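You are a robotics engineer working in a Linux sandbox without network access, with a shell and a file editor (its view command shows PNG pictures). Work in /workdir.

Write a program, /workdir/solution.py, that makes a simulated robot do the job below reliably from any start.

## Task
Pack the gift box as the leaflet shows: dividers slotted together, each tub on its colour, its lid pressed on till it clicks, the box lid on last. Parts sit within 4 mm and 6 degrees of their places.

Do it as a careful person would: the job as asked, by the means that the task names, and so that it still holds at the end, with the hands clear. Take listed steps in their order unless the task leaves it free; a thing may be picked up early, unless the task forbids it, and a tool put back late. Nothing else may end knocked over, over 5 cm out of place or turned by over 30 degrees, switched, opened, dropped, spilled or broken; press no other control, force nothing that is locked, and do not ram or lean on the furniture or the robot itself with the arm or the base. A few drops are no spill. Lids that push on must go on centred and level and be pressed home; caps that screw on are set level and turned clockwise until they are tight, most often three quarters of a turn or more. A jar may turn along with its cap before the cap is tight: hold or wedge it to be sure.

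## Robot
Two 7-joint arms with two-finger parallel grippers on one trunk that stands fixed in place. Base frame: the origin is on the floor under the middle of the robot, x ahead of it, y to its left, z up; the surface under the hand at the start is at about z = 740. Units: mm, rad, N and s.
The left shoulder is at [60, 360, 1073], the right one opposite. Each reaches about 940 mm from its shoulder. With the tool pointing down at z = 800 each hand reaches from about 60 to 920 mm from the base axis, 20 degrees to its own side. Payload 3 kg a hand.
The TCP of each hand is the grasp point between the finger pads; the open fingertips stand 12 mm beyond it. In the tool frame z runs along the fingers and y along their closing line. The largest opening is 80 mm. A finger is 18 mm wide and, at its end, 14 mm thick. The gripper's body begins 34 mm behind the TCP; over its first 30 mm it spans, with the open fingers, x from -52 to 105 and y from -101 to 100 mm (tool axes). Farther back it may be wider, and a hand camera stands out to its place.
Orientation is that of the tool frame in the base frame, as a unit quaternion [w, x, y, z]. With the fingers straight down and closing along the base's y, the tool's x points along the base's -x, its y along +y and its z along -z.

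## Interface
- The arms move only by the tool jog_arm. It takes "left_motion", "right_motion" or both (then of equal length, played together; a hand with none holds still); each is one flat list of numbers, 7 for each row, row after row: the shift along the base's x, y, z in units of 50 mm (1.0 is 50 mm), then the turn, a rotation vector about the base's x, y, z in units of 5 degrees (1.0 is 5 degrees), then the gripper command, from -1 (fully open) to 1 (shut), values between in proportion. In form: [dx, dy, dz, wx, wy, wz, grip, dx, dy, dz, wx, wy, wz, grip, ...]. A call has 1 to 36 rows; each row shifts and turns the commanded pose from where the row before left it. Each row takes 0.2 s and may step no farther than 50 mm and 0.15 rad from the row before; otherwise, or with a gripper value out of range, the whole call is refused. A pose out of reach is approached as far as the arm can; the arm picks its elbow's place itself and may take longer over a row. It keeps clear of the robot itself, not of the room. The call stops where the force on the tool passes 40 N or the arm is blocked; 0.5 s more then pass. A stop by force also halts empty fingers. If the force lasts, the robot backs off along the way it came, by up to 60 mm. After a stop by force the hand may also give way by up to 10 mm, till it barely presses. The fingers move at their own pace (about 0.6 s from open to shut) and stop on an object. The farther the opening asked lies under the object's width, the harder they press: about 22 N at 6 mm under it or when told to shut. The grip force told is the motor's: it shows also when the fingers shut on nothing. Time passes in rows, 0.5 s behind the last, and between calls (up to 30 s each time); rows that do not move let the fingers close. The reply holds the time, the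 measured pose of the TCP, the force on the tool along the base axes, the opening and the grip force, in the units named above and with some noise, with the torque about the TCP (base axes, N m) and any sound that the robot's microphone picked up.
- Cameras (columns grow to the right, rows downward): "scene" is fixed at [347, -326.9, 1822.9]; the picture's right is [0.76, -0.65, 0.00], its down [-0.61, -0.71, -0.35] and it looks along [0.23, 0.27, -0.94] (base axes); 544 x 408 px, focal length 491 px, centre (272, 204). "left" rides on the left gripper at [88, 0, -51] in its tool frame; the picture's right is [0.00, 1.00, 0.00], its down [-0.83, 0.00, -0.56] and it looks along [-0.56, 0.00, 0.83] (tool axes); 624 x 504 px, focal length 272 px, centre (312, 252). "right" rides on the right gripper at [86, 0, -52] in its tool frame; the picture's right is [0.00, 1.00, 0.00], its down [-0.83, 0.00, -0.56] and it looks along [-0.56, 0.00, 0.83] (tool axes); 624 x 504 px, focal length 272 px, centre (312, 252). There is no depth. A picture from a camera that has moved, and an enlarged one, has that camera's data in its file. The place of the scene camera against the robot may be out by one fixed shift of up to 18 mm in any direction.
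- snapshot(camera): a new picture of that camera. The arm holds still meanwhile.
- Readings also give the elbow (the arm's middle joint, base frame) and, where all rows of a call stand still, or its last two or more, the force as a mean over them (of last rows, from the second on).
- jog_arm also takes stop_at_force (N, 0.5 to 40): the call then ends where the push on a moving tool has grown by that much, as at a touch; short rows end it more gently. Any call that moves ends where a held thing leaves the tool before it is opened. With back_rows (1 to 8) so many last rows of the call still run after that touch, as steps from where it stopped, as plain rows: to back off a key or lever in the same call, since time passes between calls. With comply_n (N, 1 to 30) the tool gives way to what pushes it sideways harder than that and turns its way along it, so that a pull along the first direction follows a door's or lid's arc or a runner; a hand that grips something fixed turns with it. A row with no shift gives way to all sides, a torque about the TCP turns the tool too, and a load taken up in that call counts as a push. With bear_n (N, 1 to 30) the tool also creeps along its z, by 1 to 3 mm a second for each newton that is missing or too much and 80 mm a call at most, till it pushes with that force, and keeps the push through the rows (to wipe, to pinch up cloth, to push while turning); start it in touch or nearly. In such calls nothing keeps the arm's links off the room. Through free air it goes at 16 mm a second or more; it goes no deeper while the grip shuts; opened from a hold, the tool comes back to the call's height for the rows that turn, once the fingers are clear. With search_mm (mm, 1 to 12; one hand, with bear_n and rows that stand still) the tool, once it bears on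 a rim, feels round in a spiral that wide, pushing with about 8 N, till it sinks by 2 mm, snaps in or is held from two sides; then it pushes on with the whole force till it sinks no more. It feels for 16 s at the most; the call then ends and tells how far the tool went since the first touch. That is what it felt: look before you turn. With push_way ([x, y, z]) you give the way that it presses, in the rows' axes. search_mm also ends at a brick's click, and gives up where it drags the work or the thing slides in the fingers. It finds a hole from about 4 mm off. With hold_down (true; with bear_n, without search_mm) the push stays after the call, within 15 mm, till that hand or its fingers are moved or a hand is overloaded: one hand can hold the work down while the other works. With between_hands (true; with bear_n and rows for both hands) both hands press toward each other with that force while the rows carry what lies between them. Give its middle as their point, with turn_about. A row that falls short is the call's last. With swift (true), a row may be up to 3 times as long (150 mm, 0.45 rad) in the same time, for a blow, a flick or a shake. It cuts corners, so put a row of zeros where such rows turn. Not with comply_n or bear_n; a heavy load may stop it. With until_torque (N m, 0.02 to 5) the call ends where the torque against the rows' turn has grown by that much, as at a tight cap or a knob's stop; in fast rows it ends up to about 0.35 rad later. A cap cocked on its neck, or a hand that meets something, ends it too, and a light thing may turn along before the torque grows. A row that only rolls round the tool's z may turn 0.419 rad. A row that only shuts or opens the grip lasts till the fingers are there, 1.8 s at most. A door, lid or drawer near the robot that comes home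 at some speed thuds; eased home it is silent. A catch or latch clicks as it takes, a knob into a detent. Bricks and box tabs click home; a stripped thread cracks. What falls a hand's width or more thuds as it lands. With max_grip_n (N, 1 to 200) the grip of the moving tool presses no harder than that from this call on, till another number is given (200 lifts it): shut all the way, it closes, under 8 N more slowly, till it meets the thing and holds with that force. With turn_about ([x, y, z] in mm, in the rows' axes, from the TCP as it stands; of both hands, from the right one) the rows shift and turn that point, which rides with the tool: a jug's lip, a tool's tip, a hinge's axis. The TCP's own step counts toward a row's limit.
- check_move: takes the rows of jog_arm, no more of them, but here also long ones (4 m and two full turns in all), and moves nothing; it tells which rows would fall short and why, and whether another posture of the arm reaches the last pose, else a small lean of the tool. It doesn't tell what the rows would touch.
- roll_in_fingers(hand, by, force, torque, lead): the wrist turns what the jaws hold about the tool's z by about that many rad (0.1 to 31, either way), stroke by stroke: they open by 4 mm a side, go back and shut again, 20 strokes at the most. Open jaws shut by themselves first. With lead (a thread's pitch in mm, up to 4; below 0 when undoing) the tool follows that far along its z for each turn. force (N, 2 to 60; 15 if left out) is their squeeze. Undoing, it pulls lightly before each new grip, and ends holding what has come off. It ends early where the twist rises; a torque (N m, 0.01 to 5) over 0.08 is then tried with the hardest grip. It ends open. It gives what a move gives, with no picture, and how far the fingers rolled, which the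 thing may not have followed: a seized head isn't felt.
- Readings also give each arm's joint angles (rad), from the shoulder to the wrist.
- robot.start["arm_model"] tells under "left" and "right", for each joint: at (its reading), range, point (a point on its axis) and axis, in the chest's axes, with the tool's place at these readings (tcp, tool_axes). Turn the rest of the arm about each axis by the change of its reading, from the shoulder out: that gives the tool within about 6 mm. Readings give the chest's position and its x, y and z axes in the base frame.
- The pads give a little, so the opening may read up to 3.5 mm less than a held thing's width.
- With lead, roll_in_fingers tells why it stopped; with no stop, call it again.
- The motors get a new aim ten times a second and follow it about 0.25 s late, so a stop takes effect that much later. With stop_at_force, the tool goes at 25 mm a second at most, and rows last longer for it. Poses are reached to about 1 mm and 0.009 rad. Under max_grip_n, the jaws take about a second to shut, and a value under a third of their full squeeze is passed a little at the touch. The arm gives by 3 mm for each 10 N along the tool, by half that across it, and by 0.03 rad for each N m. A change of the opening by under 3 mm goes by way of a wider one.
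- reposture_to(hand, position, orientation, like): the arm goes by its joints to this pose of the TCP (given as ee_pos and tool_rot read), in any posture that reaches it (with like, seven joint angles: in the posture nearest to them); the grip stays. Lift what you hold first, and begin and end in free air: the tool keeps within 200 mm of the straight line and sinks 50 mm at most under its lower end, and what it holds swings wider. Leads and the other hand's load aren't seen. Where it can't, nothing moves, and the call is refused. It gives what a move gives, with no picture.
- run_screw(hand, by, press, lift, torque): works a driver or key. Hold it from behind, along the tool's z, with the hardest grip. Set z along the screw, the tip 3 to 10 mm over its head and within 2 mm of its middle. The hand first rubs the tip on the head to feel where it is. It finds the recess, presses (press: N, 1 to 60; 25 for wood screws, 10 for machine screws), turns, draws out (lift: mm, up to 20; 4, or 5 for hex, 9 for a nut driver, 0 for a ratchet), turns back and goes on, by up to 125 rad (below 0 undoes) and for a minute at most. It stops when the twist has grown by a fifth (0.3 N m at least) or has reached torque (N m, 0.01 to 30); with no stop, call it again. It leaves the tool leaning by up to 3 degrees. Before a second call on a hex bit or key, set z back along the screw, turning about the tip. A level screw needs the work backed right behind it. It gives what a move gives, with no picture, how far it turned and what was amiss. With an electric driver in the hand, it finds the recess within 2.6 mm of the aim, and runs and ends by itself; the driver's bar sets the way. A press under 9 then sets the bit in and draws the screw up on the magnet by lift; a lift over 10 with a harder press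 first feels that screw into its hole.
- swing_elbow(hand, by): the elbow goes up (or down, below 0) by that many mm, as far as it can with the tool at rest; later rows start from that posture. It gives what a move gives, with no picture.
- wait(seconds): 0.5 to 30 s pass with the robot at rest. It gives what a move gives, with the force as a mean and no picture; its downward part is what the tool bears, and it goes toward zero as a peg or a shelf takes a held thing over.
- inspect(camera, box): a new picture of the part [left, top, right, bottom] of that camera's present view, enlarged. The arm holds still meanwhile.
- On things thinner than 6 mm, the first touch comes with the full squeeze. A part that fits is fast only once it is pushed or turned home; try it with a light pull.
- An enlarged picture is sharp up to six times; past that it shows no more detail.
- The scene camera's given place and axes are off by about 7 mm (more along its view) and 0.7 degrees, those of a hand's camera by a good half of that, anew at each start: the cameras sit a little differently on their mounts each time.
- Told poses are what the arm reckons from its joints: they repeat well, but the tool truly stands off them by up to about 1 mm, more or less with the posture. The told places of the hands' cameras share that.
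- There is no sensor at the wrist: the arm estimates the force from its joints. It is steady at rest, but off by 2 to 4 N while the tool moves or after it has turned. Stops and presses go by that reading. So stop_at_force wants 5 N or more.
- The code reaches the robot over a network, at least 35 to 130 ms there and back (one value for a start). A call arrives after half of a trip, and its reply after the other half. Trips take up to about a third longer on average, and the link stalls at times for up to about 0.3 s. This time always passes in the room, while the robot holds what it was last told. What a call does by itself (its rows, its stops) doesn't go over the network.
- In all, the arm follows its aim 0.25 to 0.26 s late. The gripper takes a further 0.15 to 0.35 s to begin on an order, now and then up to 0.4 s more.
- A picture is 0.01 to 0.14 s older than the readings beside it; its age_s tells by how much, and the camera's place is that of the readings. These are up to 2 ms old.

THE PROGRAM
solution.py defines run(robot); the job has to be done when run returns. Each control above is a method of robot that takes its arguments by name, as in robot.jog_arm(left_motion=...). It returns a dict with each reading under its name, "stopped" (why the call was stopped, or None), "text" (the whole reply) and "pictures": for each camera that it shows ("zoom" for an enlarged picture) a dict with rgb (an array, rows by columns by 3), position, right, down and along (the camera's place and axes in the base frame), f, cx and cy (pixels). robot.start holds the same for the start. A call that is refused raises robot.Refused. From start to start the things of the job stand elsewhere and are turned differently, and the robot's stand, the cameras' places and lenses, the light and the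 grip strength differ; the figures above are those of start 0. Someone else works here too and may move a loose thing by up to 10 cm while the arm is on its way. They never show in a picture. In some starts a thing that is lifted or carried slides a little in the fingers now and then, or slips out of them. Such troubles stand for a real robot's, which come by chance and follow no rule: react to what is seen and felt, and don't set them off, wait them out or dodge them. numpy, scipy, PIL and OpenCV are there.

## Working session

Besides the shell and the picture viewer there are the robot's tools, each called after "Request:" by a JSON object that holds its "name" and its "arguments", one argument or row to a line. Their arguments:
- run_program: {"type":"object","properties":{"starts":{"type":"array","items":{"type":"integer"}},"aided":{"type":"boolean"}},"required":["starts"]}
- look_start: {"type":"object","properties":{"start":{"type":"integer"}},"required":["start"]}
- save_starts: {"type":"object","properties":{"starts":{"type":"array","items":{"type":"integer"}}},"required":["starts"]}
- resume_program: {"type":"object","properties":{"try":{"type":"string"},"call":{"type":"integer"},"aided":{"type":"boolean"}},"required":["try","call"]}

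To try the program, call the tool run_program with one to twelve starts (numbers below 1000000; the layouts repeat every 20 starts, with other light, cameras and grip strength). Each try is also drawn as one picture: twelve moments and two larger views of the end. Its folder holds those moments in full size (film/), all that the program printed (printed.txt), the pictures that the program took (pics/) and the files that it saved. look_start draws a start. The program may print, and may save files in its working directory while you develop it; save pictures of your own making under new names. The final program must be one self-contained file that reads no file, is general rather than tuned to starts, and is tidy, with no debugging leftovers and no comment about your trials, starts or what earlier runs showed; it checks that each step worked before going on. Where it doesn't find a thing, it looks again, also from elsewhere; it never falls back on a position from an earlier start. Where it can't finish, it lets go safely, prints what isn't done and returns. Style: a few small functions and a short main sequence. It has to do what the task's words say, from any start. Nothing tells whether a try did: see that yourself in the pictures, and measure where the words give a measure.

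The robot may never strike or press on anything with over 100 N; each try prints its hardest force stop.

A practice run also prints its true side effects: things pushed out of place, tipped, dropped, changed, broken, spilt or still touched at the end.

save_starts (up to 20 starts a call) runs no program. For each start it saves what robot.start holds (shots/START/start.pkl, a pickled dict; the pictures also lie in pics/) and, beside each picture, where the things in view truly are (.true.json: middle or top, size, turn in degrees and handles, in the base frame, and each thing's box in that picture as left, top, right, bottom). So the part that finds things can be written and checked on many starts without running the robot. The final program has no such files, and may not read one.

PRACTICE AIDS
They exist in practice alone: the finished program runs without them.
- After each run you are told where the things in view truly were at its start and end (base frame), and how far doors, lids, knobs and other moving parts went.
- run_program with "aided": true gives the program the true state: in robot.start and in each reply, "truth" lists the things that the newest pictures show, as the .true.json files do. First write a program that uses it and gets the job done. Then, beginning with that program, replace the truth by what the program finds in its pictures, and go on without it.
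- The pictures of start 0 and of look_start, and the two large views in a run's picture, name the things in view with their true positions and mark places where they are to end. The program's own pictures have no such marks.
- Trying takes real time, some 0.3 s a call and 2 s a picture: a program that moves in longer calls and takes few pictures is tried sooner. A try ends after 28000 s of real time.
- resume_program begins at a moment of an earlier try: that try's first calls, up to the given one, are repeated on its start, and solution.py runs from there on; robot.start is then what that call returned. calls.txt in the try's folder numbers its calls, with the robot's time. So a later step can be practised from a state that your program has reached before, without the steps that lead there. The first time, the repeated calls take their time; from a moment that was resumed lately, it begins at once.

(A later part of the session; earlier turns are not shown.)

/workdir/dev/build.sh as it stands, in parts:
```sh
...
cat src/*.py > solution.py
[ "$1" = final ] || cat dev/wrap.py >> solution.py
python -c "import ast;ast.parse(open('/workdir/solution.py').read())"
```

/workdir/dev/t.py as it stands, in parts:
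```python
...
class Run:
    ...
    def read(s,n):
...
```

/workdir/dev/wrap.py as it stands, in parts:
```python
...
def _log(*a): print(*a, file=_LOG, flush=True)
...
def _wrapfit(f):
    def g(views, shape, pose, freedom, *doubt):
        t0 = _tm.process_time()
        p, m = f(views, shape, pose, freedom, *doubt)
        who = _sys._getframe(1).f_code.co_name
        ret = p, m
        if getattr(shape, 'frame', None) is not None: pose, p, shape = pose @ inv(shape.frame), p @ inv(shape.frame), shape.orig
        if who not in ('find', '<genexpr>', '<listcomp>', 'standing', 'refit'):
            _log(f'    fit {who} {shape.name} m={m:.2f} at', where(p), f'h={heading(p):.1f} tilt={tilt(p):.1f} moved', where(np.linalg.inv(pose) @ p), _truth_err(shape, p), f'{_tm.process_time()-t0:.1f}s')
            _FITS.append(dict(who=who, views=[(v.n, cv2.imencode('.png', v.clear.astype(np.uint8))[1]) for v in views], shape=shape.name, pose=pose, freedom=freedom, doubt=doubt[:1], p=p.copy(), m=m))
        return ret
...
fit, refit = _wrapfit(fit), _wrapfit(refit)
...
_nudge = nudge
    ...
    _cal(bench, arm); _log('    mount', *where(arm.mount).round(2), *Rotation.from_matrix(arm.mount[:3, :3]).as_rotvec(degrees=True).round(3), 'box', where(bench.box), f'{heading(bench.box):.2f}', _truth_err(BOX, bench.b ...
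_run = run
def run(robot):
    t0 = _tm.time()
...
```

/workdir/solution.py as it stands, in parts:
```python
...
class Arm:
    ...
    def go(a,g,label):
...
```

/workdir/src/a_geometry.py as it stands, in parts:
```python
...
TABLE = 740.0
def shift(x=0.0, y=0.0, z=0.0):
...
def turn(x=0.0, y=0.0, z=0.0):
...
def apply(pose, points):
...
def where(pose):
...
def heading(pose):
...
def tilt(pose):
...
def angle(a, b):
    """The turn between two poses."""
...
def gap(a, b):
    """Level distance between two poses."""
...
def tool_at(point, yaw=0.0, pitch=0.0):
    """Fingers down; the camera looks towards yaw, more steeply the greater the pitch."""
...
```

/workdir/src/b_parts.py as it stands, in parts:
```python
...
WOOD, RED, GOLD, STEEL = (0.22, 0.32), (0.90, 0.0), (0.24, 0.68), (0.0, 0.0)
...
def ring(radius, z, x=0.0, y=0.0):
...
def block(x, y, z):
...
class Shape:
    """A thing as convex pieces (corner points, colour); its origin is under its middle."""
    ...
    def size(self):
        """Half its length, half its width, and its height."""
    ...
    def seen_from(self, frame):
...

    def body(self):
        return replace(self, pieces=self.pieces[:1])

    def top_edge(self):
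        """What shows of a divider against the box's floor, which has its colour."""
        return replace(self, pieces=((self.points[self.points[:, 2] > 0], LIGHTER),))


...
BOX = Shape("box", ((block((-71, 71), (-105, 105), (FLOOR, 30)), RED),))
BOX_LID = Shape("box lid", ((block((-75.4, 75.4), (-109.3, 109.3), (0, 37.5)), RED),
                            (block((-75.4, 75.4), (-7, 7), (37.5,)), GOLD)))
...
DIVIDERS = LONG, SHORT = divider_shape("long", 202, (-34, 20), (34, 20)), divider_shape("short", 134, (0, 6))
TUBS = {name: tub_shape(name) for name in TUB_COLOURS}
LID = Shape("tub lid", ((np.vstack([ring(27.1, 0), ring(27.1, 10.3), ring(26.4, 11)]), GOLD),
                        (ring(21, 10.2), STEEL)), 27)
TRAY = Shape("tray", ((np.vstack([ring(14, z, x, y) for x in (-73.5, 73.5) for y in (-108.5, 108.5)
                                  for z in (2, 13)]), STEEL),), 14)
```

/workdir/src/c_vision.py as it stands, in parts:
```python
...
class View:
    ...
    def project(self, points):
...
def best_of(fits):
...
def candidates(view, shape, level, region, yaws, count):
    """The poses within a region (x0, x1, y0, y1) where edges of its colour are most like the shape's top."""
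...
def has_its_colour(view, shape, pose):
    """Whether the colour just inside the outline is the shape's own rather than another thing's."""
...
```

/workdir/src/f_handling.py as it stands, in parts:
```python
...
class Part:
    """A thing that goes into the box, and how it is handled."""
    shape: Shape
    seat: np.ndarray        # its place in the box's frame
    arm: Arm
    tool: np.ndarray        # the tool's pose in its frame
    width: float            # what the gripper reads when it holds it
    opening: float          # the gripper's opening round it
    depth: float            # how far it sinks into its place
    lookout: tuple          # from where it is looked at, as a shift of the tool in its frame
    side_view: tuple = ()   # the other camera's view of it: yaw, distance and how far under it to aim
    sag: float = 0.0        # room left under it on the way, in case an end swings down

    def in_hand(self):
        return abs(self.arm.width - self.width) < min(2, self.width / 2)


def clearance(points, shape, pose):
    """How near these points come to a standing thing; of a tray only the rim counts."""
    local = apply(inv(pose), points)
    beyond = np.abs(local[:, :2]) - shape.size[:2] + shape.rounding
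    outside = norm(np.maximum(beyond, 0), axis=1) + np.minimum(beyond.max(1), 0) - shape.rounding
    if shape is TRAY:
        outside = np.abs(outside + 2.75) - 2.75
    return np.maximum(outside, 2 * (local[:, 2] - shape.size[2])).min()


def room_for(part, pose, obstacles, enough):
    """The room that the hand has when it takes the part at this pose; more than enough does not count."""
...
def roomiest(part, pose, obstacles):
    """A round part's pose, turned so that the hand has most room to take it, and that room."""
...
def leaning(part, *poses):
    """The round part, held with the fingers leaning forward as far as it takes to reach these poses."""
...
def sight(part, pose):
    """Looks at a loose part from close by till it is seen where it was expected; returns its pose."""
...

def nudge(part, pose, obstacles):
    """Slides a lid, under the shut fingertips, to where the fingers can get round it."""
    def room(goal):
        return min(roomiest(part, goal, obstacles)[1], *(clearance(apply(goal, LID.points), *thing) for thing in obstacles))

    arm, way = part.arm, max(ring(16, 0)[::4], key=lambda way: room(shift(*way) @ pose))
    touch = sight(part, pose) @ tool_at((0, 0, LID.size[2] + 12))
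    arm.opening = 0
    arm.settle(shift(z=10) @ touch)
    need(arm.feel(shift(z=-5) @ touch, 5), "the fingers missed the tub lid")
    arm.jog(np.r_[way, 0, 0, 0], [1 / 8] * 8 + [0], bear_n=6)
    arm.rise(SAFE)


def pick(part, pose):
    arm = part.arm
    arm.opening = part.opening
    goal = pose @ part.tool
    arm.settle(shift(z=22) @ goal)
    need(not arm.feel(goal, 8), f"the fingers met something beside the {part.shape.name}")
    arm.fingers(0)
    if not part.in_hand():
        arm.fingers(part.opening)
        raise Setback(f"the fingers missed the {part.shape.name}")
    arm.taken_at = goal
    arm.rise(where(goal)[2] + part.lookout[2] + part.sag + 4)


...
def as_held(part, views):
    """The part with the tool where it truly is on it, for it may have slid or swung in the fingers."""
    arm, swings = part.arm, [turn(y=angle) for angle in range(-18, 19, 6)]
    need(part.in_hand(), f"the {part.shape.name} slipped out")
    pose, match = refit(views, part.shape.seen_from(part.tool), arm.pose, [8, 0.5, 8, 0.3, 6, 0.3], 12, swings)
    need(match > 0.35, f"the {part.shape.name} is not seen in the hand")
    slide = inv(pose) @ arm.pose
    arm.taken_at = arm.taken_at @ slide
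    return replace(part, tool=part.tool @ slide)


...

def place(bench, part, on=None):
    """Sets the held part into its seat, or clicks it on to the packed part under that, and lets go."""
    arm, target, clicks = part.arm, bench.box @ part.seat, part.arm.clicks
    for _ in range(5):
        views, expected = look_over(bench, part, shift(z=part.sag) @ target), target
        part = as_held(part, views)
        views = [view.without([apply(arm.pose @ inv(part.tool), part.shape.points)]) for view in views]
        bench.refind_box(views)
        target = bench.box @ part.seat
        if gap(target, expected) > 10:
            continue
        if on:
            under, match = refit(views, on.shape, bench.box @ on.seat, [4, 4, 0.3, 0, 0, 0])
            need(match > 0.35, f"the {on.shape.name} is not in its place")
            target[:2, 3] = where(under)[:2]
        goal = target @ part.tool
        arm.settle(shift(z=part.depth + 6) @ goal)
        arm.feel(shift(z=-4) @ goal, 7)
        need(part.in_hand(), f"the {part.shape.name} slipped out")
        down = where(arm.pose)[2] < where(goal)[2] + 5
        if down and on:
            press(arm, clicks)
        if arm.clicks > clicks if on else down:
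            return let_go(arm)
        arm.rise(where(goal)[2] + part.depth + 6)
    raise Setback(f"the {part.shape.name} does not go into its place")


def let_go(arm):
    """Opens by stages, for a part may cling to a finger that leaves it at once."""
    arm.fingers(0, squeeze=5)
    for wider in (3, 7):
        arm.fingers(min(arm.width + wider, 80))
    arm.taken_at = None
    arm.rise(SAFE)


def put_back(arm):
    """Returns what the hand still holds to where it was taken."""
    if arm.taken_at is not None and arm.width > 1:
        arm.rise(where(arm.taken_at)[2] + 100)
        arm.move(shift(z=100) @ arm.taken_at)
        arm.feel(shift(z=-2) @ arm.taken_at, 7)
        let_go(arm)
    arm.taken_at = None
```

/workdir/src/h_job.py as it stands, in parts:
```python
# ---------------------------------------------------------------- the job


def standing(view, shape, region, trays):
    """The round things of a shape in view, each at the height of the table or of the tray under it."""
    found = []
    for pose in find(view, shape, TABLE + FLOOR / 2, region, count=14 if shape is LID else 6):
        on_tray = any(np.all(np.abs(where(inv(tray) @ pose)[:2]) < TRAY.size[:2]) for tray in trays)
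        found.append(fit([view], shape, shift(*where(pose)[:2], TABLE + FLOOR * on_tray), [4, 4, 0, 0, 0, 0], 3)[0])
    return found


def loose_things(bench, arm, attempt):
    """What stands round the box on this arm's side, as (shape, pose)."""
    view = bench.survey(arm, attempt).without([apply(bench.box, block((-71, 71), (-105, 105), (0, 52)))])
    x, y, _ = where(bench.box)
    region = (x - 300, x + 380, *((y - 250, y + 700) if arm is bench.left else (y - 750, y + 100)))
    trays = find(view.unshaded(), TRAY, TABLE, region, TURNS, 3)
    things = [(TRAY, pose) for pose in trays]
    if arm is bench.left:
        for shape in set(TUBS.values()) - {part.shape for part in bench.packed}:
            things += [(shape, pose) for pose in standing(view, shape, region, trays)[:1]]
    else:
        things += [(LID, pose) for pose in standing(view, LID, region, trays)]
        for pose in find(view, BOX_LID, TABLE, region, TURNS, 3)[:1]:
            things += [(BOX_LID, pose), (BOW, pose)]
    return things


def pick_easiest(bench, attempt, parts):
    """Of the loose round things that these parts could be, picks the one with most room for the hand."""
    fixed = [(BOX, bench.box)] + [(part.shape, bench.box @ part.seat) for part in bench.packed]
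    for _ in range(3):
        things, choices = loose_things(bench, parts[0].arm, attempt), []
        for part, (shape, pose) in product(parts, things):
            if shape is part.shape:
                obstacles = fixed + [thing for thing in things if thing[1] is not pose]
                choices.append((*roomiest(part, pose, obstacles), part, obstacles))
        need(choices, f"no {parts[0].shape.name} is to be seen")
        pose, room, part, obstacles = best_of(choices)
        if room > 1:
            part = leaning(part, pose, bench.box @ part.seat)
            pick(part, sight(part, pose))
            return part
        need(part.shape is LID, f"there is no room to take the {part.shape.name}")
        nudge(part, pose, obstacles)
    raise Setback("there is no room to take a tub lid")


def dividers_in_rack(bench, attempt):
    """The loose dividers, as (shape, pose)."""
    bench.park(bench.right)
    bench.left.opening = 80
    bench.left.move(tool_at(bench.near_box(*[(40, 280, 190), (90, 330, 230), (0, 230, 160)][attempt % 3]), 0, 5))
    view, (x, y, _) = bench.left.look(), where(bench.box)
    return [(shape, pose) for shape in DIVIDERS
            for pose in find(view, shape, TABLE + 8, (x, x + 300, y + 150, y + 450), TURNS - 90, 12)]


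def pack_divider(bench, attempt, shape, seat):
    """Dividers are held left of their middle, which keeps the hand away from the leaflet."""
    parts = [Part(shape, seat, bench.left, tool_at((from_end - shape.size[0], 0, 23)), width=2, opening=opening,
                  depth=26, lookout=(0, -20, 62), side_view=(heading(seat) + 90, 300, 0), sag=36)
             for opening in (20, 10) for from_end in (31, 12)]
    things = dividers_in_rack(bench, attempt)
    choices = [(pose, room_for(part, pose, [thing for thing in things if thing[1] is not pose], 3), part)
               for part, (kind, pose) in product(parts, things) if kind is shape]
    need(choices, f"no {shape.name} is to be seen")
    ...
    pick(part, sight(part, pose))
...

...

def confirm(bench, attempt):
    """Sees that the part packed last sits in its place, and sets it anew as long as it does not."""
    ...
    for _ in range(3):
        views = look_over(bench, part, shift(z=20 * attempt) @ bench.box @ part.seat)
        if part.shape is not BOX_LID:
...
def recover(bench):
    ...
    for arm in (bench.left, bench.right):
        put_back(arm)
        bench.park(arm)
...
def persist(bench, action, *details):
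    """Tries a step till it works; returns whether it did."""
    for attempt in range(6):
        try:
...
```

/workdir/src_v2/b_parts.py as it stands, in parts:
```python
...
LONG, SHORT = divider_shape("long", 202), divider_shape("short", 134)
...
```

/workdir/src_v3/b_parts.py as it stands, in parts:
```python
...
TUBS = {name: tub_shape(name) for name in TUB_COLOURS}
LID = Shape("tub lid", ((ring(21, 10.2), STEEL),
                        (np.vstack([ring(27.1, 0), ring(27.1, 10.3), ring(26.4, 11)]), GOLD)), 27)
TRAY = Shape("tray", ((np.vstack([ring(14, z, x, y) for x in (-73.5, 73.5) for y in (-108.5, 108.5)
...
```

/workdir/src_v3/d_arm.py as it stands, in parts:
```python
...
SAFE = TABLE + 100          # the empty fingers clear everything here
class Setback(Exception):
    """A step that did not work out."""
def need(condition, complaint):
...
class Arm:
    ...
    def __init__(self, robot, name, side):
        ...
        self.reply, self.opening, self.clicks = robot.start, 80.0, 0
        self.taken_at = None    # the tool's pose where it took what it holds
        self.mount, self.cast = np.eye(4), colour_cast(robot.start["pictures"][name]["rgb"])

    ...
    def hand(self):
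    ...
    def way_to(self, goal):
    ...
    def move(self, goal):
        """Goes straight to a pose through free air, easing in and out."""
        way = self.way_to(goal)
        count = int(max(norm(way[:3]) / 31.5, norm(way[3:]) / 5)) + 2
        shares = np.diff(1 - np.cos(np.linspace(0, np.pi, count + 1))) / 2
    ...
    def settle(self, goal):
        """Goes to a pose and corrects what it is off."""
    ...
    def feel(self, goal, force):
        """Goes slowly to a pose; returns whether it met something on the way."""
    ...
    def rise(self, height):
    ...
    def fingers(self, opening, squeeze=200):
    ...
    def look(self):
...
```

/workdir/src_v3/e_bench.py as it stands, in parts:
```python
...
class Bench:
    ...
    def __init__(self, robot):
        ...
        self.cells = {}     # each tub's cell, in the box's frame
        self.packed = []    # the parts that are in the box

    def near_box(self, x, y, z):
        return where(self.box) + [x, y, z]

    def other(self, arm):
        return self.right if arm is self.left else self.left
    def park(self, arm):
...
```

```bash
cd /workdir; python - <<'EOF'
def sub(f,a,b):
    s=open('src/'+f).read(); assert s.count(a)==1,(f,a,s.count(a)); open('src/'+f,'w').write(s.replace(a,b))
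sub('b_parts.py','''LID = Shape("tub lid", ((np.vstack([ring(27.1, 0), ring(27.1, 10.3), ring(26.4, 11)]), GOLD),
                        (ring(21, 10.2), STEEL)), 27)''','''LID = Shape("tub lid", ((ring(21, 10.2), STEEL),
                        (np.vstack([ring(27.1, 0), ring(27.1, 10.3), ring(26.4, 11)]), GOLD)), 27)''')
sub('b_parts.py','''    def body(self):
        return replace(self, pieces=self.pieces[:1])
''','''    def body(self):
        return replace(self, pieces=tuple(piece for piece in self.pieces if np.ptp(piece[0][:, 2]) > 0))

    def face(self):
        """The flat pieces that mark its top."""
        return replace(self, pieces=tuple(piece for piece in self.pieces if np.ptp(piece[0][:, 2]) == 0))
''')
# arm
sub('d_arm.py','''        self.taken_at = None    # the tool's pose where it took what it holds
''','''        self.load = None        # the part that it has taken
        self.taken_at = None    # the tool's pose where it took it
''')
sub('d_arm.py','''        """Goes straight to a pose through free air, easing in and out."""''','''        """Goes straight to a pose through free air, easing in and out, and gently with a load."""''')
sub('d_arm.py','''norm(way[:3]) / 31.5,''','''norm(way[:3]) / (16 if self.load else 31.5),''')
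# bench
sub('e_bench.py','''        self.packed = []    # the parts that are in the box
''','''        self.packed = []    # the parts that are in the box
        self.fallen = {}    # the shapes that have slipped out, each with what stood about before it did
''')
sub('e_bench.py','''    def other(self, arm):''','''    def fixtures(self):
        """The box and what is in it, as (shape, pose)."""
        return [(BOX, self.box)] + [(part.shape, self.box @ part.seat) for part in self.packed]

    def other(self, arm):''')
# handling
sub('f_handling.py','''    sag: float = 0.0        # room left under it on the way, in case an end swings down
''','''    sag: float = 0.0        # room left under it on the way, in case an end swings down
    on: "Part" = None       # the packed part that it clicks on to
    among: list = ()        # the things that stood round it when it was taken, as (shape, pose)
''')
sub('f_handling.py','''of a tray only the rim counts''','''of a tray or the box only the rim counts''')
sub('f_handling.py','''    if shape is TRAY:''','''    if shape in (TRAY, BOX):''')
sub('f_handling.py','''    arm.settle(shift(z=22) @ goal)
    need(not arm.feel(goal, 8), f"the fingers met something beside the {part.shape.name}")
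    arm.fingers(0)
    if not part.in_hand():
        arm.fingers(part.opening)
        raise Setback(f"the fingers missed the {part.shape.name}")
    arm.taken_at = goal
    arm.rise(where(goal)[2] + part.lookout[2] + part.sag + 4)
''','''    arm.settle(goal @ shift(z=-22))
    need(not arm.feel(goal, 8) or norm(arm.way_to(goal)[:3]) < 3.5, f"the fingers met something beside the {part.shape.name}")
    arm.fingers(0)
    if not part.in_hand():
        arm.fingers(part.opening)
        raise Setback(f"the fingers missed the {part.shape.name}")
    arm.load, arm.taken_at = part, goal


def pick(part, pose):
    grasp(part, pose)
    part.arm.rise(where(part.arm.pose)[2] + part.lookout[2] + part.sag + 4)
''')
sub('f_handling.py','''def pick(part, pose):
    arm = part.arm
''','''def grasp(part, pose):
    arm = part.arm
''')
sub('f_handling.py','''    slide = inv(pose) @ arm.pose
''','''    slide = inv(pose) @ arm.pose
    if part.shape in DIVIDERS and norm(where(slide)) < 3.5 and tilt(slide) < 3:
        return part     # less than the view from the side can tell
''')
sub('f_handling.py','''def place(bench, part, on=None):
    """Sets the held part into its seat, or clicks it on to the packed part under that, and lets go."""
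    arm, target, clicks = part.arm, bench.box @ part.seat, part.arm.clicks
    for _ in range(5):''','''def place(bench, part):
    """Sets the held part into its seat, or clicks it on to the packed part under that, and lets go."""
    arm, on, target, clicks = part.arm, part.on, bench.box @ part.seat, part.arm.clicks
    for aside in (0, 1.5, -1.5, 0, 2.5, -2.5):''')
sub('f_handling.py','''        goal = target @ part.tool
        arm.settle(shift(z=part.depth''','''        goal = target @ shift(x=aside * (part.shape in DIVIDERS)) @ part.tool
        arm.settle(shift(z=part.depth''')
sub('f_handling.py','''    arm.taken_at = None
    arm.rise(SAFE)
''','''    arm.load = None
    arm.rise(SAFE)
''')
sub('f_handling.py','''def put_back(arm):
    """Returns what the hand still holds to where it was taken."""
    if arm.taken_at is not None and arm.width > 1:
''','''def put_back(bench, arm):
    """Returns what the hand still holds to where it was taken, or notes that it has fallen."""
    if arm.load:
        arm.fingers(0)
    if arm.load and arm.width > 1:
''')
sub('f_handling.py','''        let_go(arm)
    arm.taken_at = None
''','''        let_go(arm)
    elif arm.load:
        bench.fallen[arm.load.shape], arm.load = arm.load.among, None
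''')
s=open('src/h_job.py').read()
a=s.index('def standing('); b=s.index('def pick_easiest')
finders=s[a:b]
a=s.index('def dividers_in_rack'); b=s.index('def pack_divider'); finders+=s[a:b]
open('src/e_bench.py','a').write(finders)
open('src/g_fallen.py','w').write('''# ---------------------------------------------------------------- parts that have fallen

LEVELS = TABLE + np.array([2, 18, 34])      # what a part may lie on: the table, a rim, the box


def ways_to_lie(shape):
    """The poses in which a part rests on a level surface, with the yaws at which each looks different."""
    yaws = np.arange(0, 180, 12 if shape.rounding else 4)
    upright_way = np.eye(4), (0,) if shape.rounding else yaws
    if shape in (LID, BOX_LID):
        return [upright_way]
    return [upright_way, (shift(z=shape.size[1]) @ turn(x=90) @ inv(shape.middle), yaws)]


def ground_plan(shape, lying):
    """The outline of a lying part from above, at the height where it is widest."""
    points = apply(lying, shape.body().points)
    points[:, 2] = points[np.argmax(points[:, 0] + 0.01 * points[:, 2]), 2]
    return replace(shape, pieces=((points, shape.colour),))


def fit_freely(views, shape, pose, doubt):
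    """Like fit, for a part's body that may lean any way."""
    middle, match = fit(views, shape.body().seen_from(shape.middle), pose @ shape.middle,
                        [doubt, doubt, doubt, 12, 12, 0 if shape.rounding else 5], doubt)
    return middle @ inv(shape.middle), match


def search(bench, arm, shape, others):
    """Where a part may have come to lie, other than where the others stand; the likeliest place first."""
    views = []
    for x, y, z in [(-20, 320, 280), (20, 160, 240), (-20, 0, 240)]:
        arm.move(tool_at(bench.near_box(x, y * arm.side, z), 0, 15))
        views.append(arm.look())
    x, y, _ = where(bench.box)
    region = (x - 280, x + 280, *sorted((y - 220 * arm.side, y + 600 * arm.side)))
    fits = [fit_freely(views, shape, pose @ lying, 10)
            for (lying, yaws), view, level in product(ways_to_lie(shape), views, LEVELS)
            for pose in candidates(view, ground_plan(shape, lying), level, region, yaws, 8 if shape is LID else 4)]
    found, taken = [], [apply(pose @ shape.middle, (0, 0, 0)) for kind, pose in others if kind is shape]
    for pose, _ in sorted(fits, key=lambda pair: -pair[1]):
        middle = where(pose @ shape.middle)
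        if all(norm(middle - other) > 10 for other in taken) and any(has_its_colour(view, shape.body(), pose) for view in views):
            found.append(pose)
            taken.append(middle)
    return found


def shows_its_top(views, shape, pose):
    """How much these views tell that the part's top is where this pose has it."""
    if shape.slots:
        lines = np.array([apply(pose, block(x + np.arange(-5, 6), (0,), (z,))) for x, z in shape.slots])
        return np.mean([np.ptp(np.log(view.read(view.project(lines))[0] + 10), axis=1) for view in views])
    cameras = [apply(inv(pose @ shape.middle @ shape.middle), where(view.camera)) for view in views]
    return sum(fit([view], shape.face(), pose, [0.5, 0.5, 0.5, 1, 1, 0], 2)[1] - 0.45
               for view, camera in zip(views, cameras) if camera[2] > 0.25 * norm(camera))


def examine(arm, shape, pose):
    """Looks at a fallen part from three sides; returns its pose, the right way up, and the match."""
    views, above = [], where(pose @ shape.middle) + [-50, 0, 70 + 0.6 * shape.size[:2].max()]
    for yaw in (35, -45, -125):
        arm.move(tool_at(above, yaw * arm.side))
        views.append(arm.look())
    leans = [shape.middle @ turn(x, y) @ inv(shape.middle) for x, y in product((-25, 0, 25), repeat=2)]
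    pose, _ = best_of(fit_freely(views, shape, pose @ lean @ flip, 10) for lean, flip in product(leans, (np.eye(4), shape.flip)))
    pose, match = fit_freely(views, shape, max(pose, pose @ shape.flip, key=lambda way: shows_its_top(views, shape, way)), 3)
    return pose, match * any(has_its_colour(view, shape.body(), pose) for view in views)


def mirrored(bench, part):
    """The part as the other arm would put it in."""
    side_view = part.side_view and (-part.side_view[0], *part.side_view[1:])
    seat = shift(*where(part.seat)) @ turn(z=-heading(part.seat))
    return replace(part, arm=bench.other(part.arm), seat=seat, side_view=side_view)


def holds_on(part):
    """The ways to hold a part: as usual, and those that leave the usual one free for the other hand."""
    shape, side = part.shape, part.arm.side
    if shape in DIVIDERS:
        flat = [shift(shape.size[0] - 12, 0, 13) @ turn(x=x) @ tool_at((0, 0, 10), 180) for x in (-90, 90)]
        return [part, *(replace(part, tool=tool, width=26, opening=40) for tool in flat)]
    if shape is BOX_LID:
        return [part]
    holds = [part, replace(part, tool=turn(z=180 - 70 * side) @ shape.flip @ part.tool)]
    return holds if shape is LID else [*holds, replace(part, tool=shift(z=13) @ turn(y=-90) @ tool_at((0, 0, 4)))]


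def best_hold(part, pose, obstacles):
    """The hold on a fallen part that leaves the hand upright and most room, and the part's pose for it."""
    usual, choices = tool_at((0, 0, 0), -45 * part.arm.side), []
    for hold, yaw in product(holds_on(part), range(0, 360, 5 if part.shape.rounding else 180)):
        turned = pose @ turn(z=yaw)
        lean, twist = 180 - tilt(turned @ hold.tool), angle(turned @ hold.tool, usual)
        if lean < 50 and twist < (135 if part.shape.rounding and hold is part else 181):
            room = room_for(hold, turned, [*obstacles, (TABLE_TOP, shift(z=TABLE - 4))], 5)
            choices.append((hold, room - lean / 10 - twist / 100 + 2 * (hold is part), turned))
    need(choices, f"there is no way to take the {part.shape.name}")
    hold, _, turned = best_of(choices)
    return hold, turned


def hand_over(bench, held, part):
    """Passes a part from the hand that holds it somehow to the other one, which takes it as usual."""
    giver, taker = held.arm, part.arm
    turns = [(tool_at((0, 0, 0), -90 * hold.arm.side, -45) @ inv(hold.tool))[:3, :3] for hold in (held, part)]
    pose = shift(*bench.near_box(-60, 0, 190))
    pose[:3, :3] = Rotation.from_matrix(turns).mean().as_matrix()
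    giver.rise(TABLE + 170)
    giver.move(tool_at(where(giver.pose), -45 * giver.side))
    giver.settle(pose @ held.tool)
    taker.opening = part.opening
    taker.move(pose @ part.tool @ shift(z=-90))
    grasp(part, giver.pose @ inv(held.tool))
    taker.taken_at = bench.box @ part.seat @ part.tool
    let_go(giver)
    giver.move(giver.pose @ shift(z=-90))
    bench.park(giver)


def retrieve(bench, part):
    """Takes up a part that may lie anyhow; returns it as it is held in the end."""
    arm, shape = part.arm, part.shape
    things = bench.fixtures() + loose_things(bench, arm, 0)
    for guess in search(bench, arm, shape, [*bench.fixtures(), *bench.fallen.get(shape, ())])[:3]:
        pose, match = examine(arm, shape, guess)
        if match > 0.45:
            break
    else:
        raise Setback(f"the {shape.name} is nowhere to be seen")
    obstacles = [(kind, at) for kind, at in things if kind in (TRAY, BOX) or gap(at, pose @ shape.middle) > 20]
    held, pose = best_hold(part, pose, obstacles)
    arm.opening = held.opening
    arm.move(tool_at(where(arm.pose), -45 * arm.side))
    arm.move(pose @ held.tool @ shift(z=-90))
    pick(held, pose)
    bench.fallen.pop(shape, None)
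    if held is not part:
        part = mirrored(bench, part)
        hand_over(bench, held, part)
    return part


''')
sub('b_parts.py','''TRAY = Shape(''','''TABLE_TOP = Shape("table", ((block((-2000, 2000), (-2000, 2000), (0,)), WOOD),))
TRAY = Shape(''')
a=s.index('def confirm(')
open('src/h_job.py','w').write('''# ---------------------------------------------------------------- the job


def pick_divider(bench, attempt, parts):
    """Picks a divider out of the rack, by the first of these holds that its neighbours leave room for."""
    things, choices = dividers_in_rack(bench, attempt), []
    for part, (shape, pose) in product(parts, things):
        if shape is part.shape:
            others = [thing for thing in things if thing[1] is not pose]
            choices.append((pose, room_for(part, pose, others, 3), replace(part, among=others)))
    need(choices, f"no {parts[0].shape.name} is to be seen")
    pose, _, part = best_of(choices)
    pick(part, sight(part, pose))
    return part


def pick_round(bench, attempt, parts):
    """Of the loose round things that these parts could be, picks the one with most room for the hand."""
    for _ in range(3):
        things, choices = loose_things(bench, parts[0].arm, attempt), []
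        for part, (shape, pose) in product(parts, things):
            if shape is part.shape:
                others = bench.fixtures() + [thing for thing in things if thing[1] is not pose]
                choices.append((*roomiest(part, pose, others), replace(part, among=others)))
        need(choices, f"no {parts[0].shape.name} is to be seen")
        pose, room, part = best_of(choices)
        if room > 1:
            part = leaning(part, pose, bench.box @ part.seat)
            pick(part, sight(part, pose))
            return part
        need(part.shape is LID, f"there is no room to take the {part.shape.name}")
        nudge(part, pose)
    raise Setback("there is no room to take a tub lid")


def pick_box_lid(bench, attempt, parts):
    found = [pose for shape, pose in loose_things(bench, bench.right, attempt) if shape is BOX_LID]
    need(found, "the box lid is not to be seen")
    pick(parts[0], sight(parts[0], found[0]))
    return parts[0]


def pack(bench, attempt, parts, pick_one):
    """Packs one of these parts; every other attempt goes to one that has fallen or keeps failing."""
    lost = [part for part in parts if part.shape in bench.fallen] or (parts if attempt > 1 else [])
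    part = retrieve(bench, lost[0]) if lost and attempt % 2 else pick_one(bench, attempt // 2, parts)
    place(bench, part)
    bench.packed.append(replace(part, on=None, depth=part.on.depth) if part.on else part)


def pack_divider(bench, attempt, shape, seat):
    """Dividers are held left of their middle, which keeps the hand away from the leaflet."""
    parts = [Part(shape, seat, bench.left, tool_at((from_end - shape.size[0], 0, 23)), width=2, opening=opening,
                  depth=26, lookout=(0, -20, 62), side_view=(heading(seat) + 90, 300, 0), sag=36)
             for opening in (20, 10) for from_end in (31, 12)]
    pack(bench, attempt, parts, pick_divider)


def pack_tub(bench, attempt):
    parts = [Part(TUBS[name], cell @ turn(z=-45), bench.left, tool_at((0, 0, 39.5)),
                  width=51, opening=70, depth=26, lookout=(0, 0, 58))
             for name, cell in bench.cells.items() if all(part.shape is not TUBS[name] for part in bench.packed)]
    pack(bench, attempt, parts, pick_round)


def close_tub(bench, attempt, name):
    tub = next(part for part in bench.packed if part.shape is TUBS[name])
    part = Part(LID, bench.cells[name] @ shift(z=34.5) @ turn(z=45), bench.right, tool_at((0, 0, 14)),
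                width=53, opening=61, depth=12, lookout=(30, 0, 58), on=tub)
    pack(bench, attempt, [part], pick_round)


def close_box(bench, attempt):
    part = Part(BOX_LID, shift(z=15), bench.right, tool_at((0, 0, 52), 90),
                width=22, opening=40, depth=36, lookout=(0, 0, 70), side_view=(-50, 340, 20))
    pack(bench, attempt, [part], pick_box_lid)


'''+s[a:].replace('put_back(arm)','put_back(bench, arm)').replace('for attempt in range(6):','for attempt in range(8):'))
sub('f_handling.py','def nudge(part, pose, obstacles):','def nudge(part, pose):')
sub('f_handling.py','''        return min(roomiest(part, goal, obstacles)[1], *(clearance(apply(goal, LID.points), *thing) for thing in obstacles))''',
'''        return min(roomiest(part, goal, part.among)[1], *(clearance(apply(goal, LID.points), *thing) for thing in part.among))''')
sub('h_job.py','shift(z=20 * attempt) @','shift(z=20 * (attempt % 4)) @')
s=open('dev/wrap.py').read()
s=s.replace('''def nudge(part, pose, obstacles):
    _log('!! NUDGE', where(pose)); return _nudge(part, pose, obstacles)''','''def nudge(part, pose):
    _log('!! NUDGE', where(pose)); return _nudge(part, pose)''')
s=s.replace("'standing', 'refit'):","'standing', 'refit', 'fit_freely'):")
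s=s.replace("_run = run\n",'''def _tr(shape):
    nm = {'box lid': 'gift box lid'}.get(shape.name, shape.name)
    return [(t['centre'], t['tilt']) for t in _STATE['truth'] or [] if t['name'] == nm and (t['tilt'] > 2 or shape not in (LID, SHORT))]
_search = search
def search(bench, arm, shape, others):
    t0 = _tm.process_time(); r = _search(bench, arm, shape, others)
    _log('    search', shape.name, *[np.r_[where(p @ shape.middle), tilt(p)].round() for p in r[:4]], 'truth', _tr(shape), f'{_tm.process_time()-t0:.0f}s'); return r
_examine = examine
def examine(arm, shape, pose):
    p, m = _examine(arm, shape, pose); _log('    examine', shape.name, where(p @ shape.middle), f'tilt {tilt(p):.0f} m={m:.2f}', 'truth', _tr(shape)); return p, m
_hold = best_hold
def best_hold(part, pose, obstacles):
    h, p = _hold(part, pose, obstacles); g = p @ h.tool
    _log('    hold', 'usual' if h is part else f'other {angle(h.tool, part.tool):.0f}', f'lean {180-tilt(g):.0f} yaw {heading(g @ turn(y=180)):.0f} room {room_for(h, p, obstacles, 9):.1f}'); return h, p
_DROP = 0; _DROPPED = []; _KINDS = ()
_place = place
def place(bench, part):
    rng = np.random.default_rng(int(abs(where(bench.box)[0]) * 1000) + len(_CALLS)); arm = part.arm
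    if _sys._getframe(1).f_code.co_name == 'pack' and len(bench.packed) not in _DROPPED and rng.random() < _DROP and any(k in part.shape.name for k in _KINDS):
        _DROPPED.append(len(bench.packed))
        way = arm.way_to(shift(z=part.sag) @ bench.box @ part.seat @ shift(*part.lookout) @ part.tool)
        n = int(max(norm(way[:3]) / rng.choice([16, 16, 31]), norm(way[3:]) / 5)) + 2
        sh = np.diff(1 - np.cos(np.linspace(0, np.pi, n + 1))) / 2; k = int(rng.random() ** 1.5 * n)
        rows = [[*x * way[:3] / 50, *x * way[3:] / 5, 1 if i < k else 1 - (part.width + 8) / 40] for i, x in enumerate([*sh, 0, 0, 0][:k + 6])]
        arm.reply = arm.robot.jog_arm(**{arm.name + '_motion': [float(x) for r in rows[:36] for x in r]}); arm.fingers(0); arm.fingers(0)
        _log('!! DROP', part.shape.name, k, n, _tr(part.shape)); raise Setback('test drop')
    return _place(bench, part)
_run = run
''')
open('dev/wrap.py','w').write(s)
EOF
sh dev/build.sh; cat > dev/t29.py <<'EOF'
LOAD='abcdefgh'; exec(open('/workdir/dev/t.py').read())
class A:
    def __init__(s,side): s.side=side
class B:
    def other(s,a): return A(-a.side)
for part in [Part(TUBS['date'],turn(z=-45),A(1),tool_at((0,0,39.5)),51,70,26,(0,)),Part(LID,turn(z=45),A(-1),tool_at((0,0,14)),53,61,12,(0,)),Part(SHORT,turn(),A(1),tool_at((-36,0,23)),2,20,26,(0,))]:
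    for held in holds_on(part)[1:]:
        m=mirrored(B(),part)
        turns=[(tool_at((0,0,0),-90*h.arm.side,-45)@inv(h.tool))[:3,:3] for h in (held,m)]
        P=np.eye(4); P[:3,:3]=Rotation.from_matrix(turns).mean().as_matrix()
        print(part.shape.name,'spread',round(np.degrees(Rotation.from_matrix(turns[0].T@turns[1]).magnitude())))
        for h in (held,m): T=P@h.tool; print('   side',h.arm.side,'pos',where(T),'z',T[:3,2],'camera',T[:3,0])
EOF
python dev/t29.py
```

```text
date tub spread 132
   side 1 pos [ 0.95 -2.1   0.  ] z [ 0.41 -0.91 -0.  ] camera [ 0.75  0.34 -0.57]
   side -1 pos [ 16.28 -35.99  -0.  ] z [-0.41  0.91  0.  ] camera [-0.75 -0.34 -0.57]
date tub spread 180
   side 1 pos [-4.   -9.19  9.19] z [1. 0. 0.] camera [ 0.    0.71 -0.71]
   side -1 pos [ -0.   -27.93  27.93] z [ 0.    0.71 -0.71] camera [-1.  0. -0.]
tub lid spread 132
   side -1 pos [-1.24 -2.73 -0.  ] z [0.41 0.91 0.  ] camera [ 0.75 -0.34 -0.57]
   side 1 pos [ 5.77 12.76 -0.  ] z [-0.41 -0.91  0.  ] camera [-0.75  0.34 -0.57]
short divider spread 120
   side 1 pos [20.33 51.15 16.26] z [ 0.67 -0.24 -0.71] camera [ 0.33  0.94 -0.  ]
   side -1 pos [  3.33 -39.36  16.26] z [-0.67  0.24 -0.71] camera [-0.33 -0.94 -0.  ]
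short divider spread 120
   side 1 pos [-20.33  51.15  16.26] z [-0.67 -0.24 -0.71] camera [-0.33  0.94  0.  ]
   side -1 pos [ -3.33 -39.36  16.26] z [ 0.67  0.24 -0.71] camera [ 0.33 -0.94 -0.  ]
```

```bash
cd /workdir; ls; ls src dev runs; wc -l src/*.py solution.py; cat dev/build.sh
```

```text
dev
pics
runs
shots
solution.py
src
src_v1
src_v2
src_v3
start0
view
dev:
base.py
build.sh
cal0.py
calls.py
data.pkl
divstat.py
elb.py
geo.pkl
head.py
lg.sh
m.py
m_left.npy
meas.py
meas2.py
mech2.pkl
mkset.py
mont.py
mounts.pkl
mp.py
pic.py
pn.pkl
sb.sh
stat.py
sv
t.py
t1.py
t10.py
t11.py
t12.py
t13.py
t14.py
t15.py
t16.py
t17.py
t18.py
t19.py
t2.py
t20.py
t21.py
t22.py
t23.py
t24.py
t25.py
t26.py
t27.py
t28.py
t29.py
t3.py
t4.py
t5.py
t6.py
t7.py
t8.py
t9.py
tr.py
wrap.py

runs:
002_start0
003_start0
004_start0
005_start0
006_start0
007_start0
008_start0
009_start0
010_start0
010_start1
010_start2
010_start3
011_start1
012_start0
012_start1
012_start2
012_start3
013_start0
013_start1
013_start4
013_start5
013_start6
013_start7
013_start8
013_start9
014_start10
014_start11
014_start12
014_start13
014_start14
014_start15
014_start16
014_start17
014_start18
014_start19
015_start14
016_start14
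017_start10
017_start12
017_start16
017_start18
017_start20
017_start21
017_start22
017_start23
017_start24
017_start25
017_start26
017_start27
018_start18
019_start18
020_start18
021_start28
021_start29
021_start30
021_start31
021_start32
021_start33
021_start34
021_start35
021_start36
021_start37
021_start38
021_start39
022_start27
023_start0

src:
a_geometry.py
b_parts.py
c_vision.py
d_arm.py
e_bench.py
f_handling.py
g_fallen.py
h_job.py
    69 src/a_geometry.py
    86 src/b_parts.py
   235 src/c_vision.py
   103 src/d_arm.py
   142 src/e_bench.py
   194 src/f_handling.py
   144 src/g_fallen.py
   140 src/h_job.py
  1235 solution.py
  2348 total
#!/bin/sh
cd /workdir
cat src/*.py > solution.py
[ "$1" = final ] || cat dev/wrap.py >> solution.py
python -c "import ast;ast.parse(open('/workdir/solution.py').read())"
```

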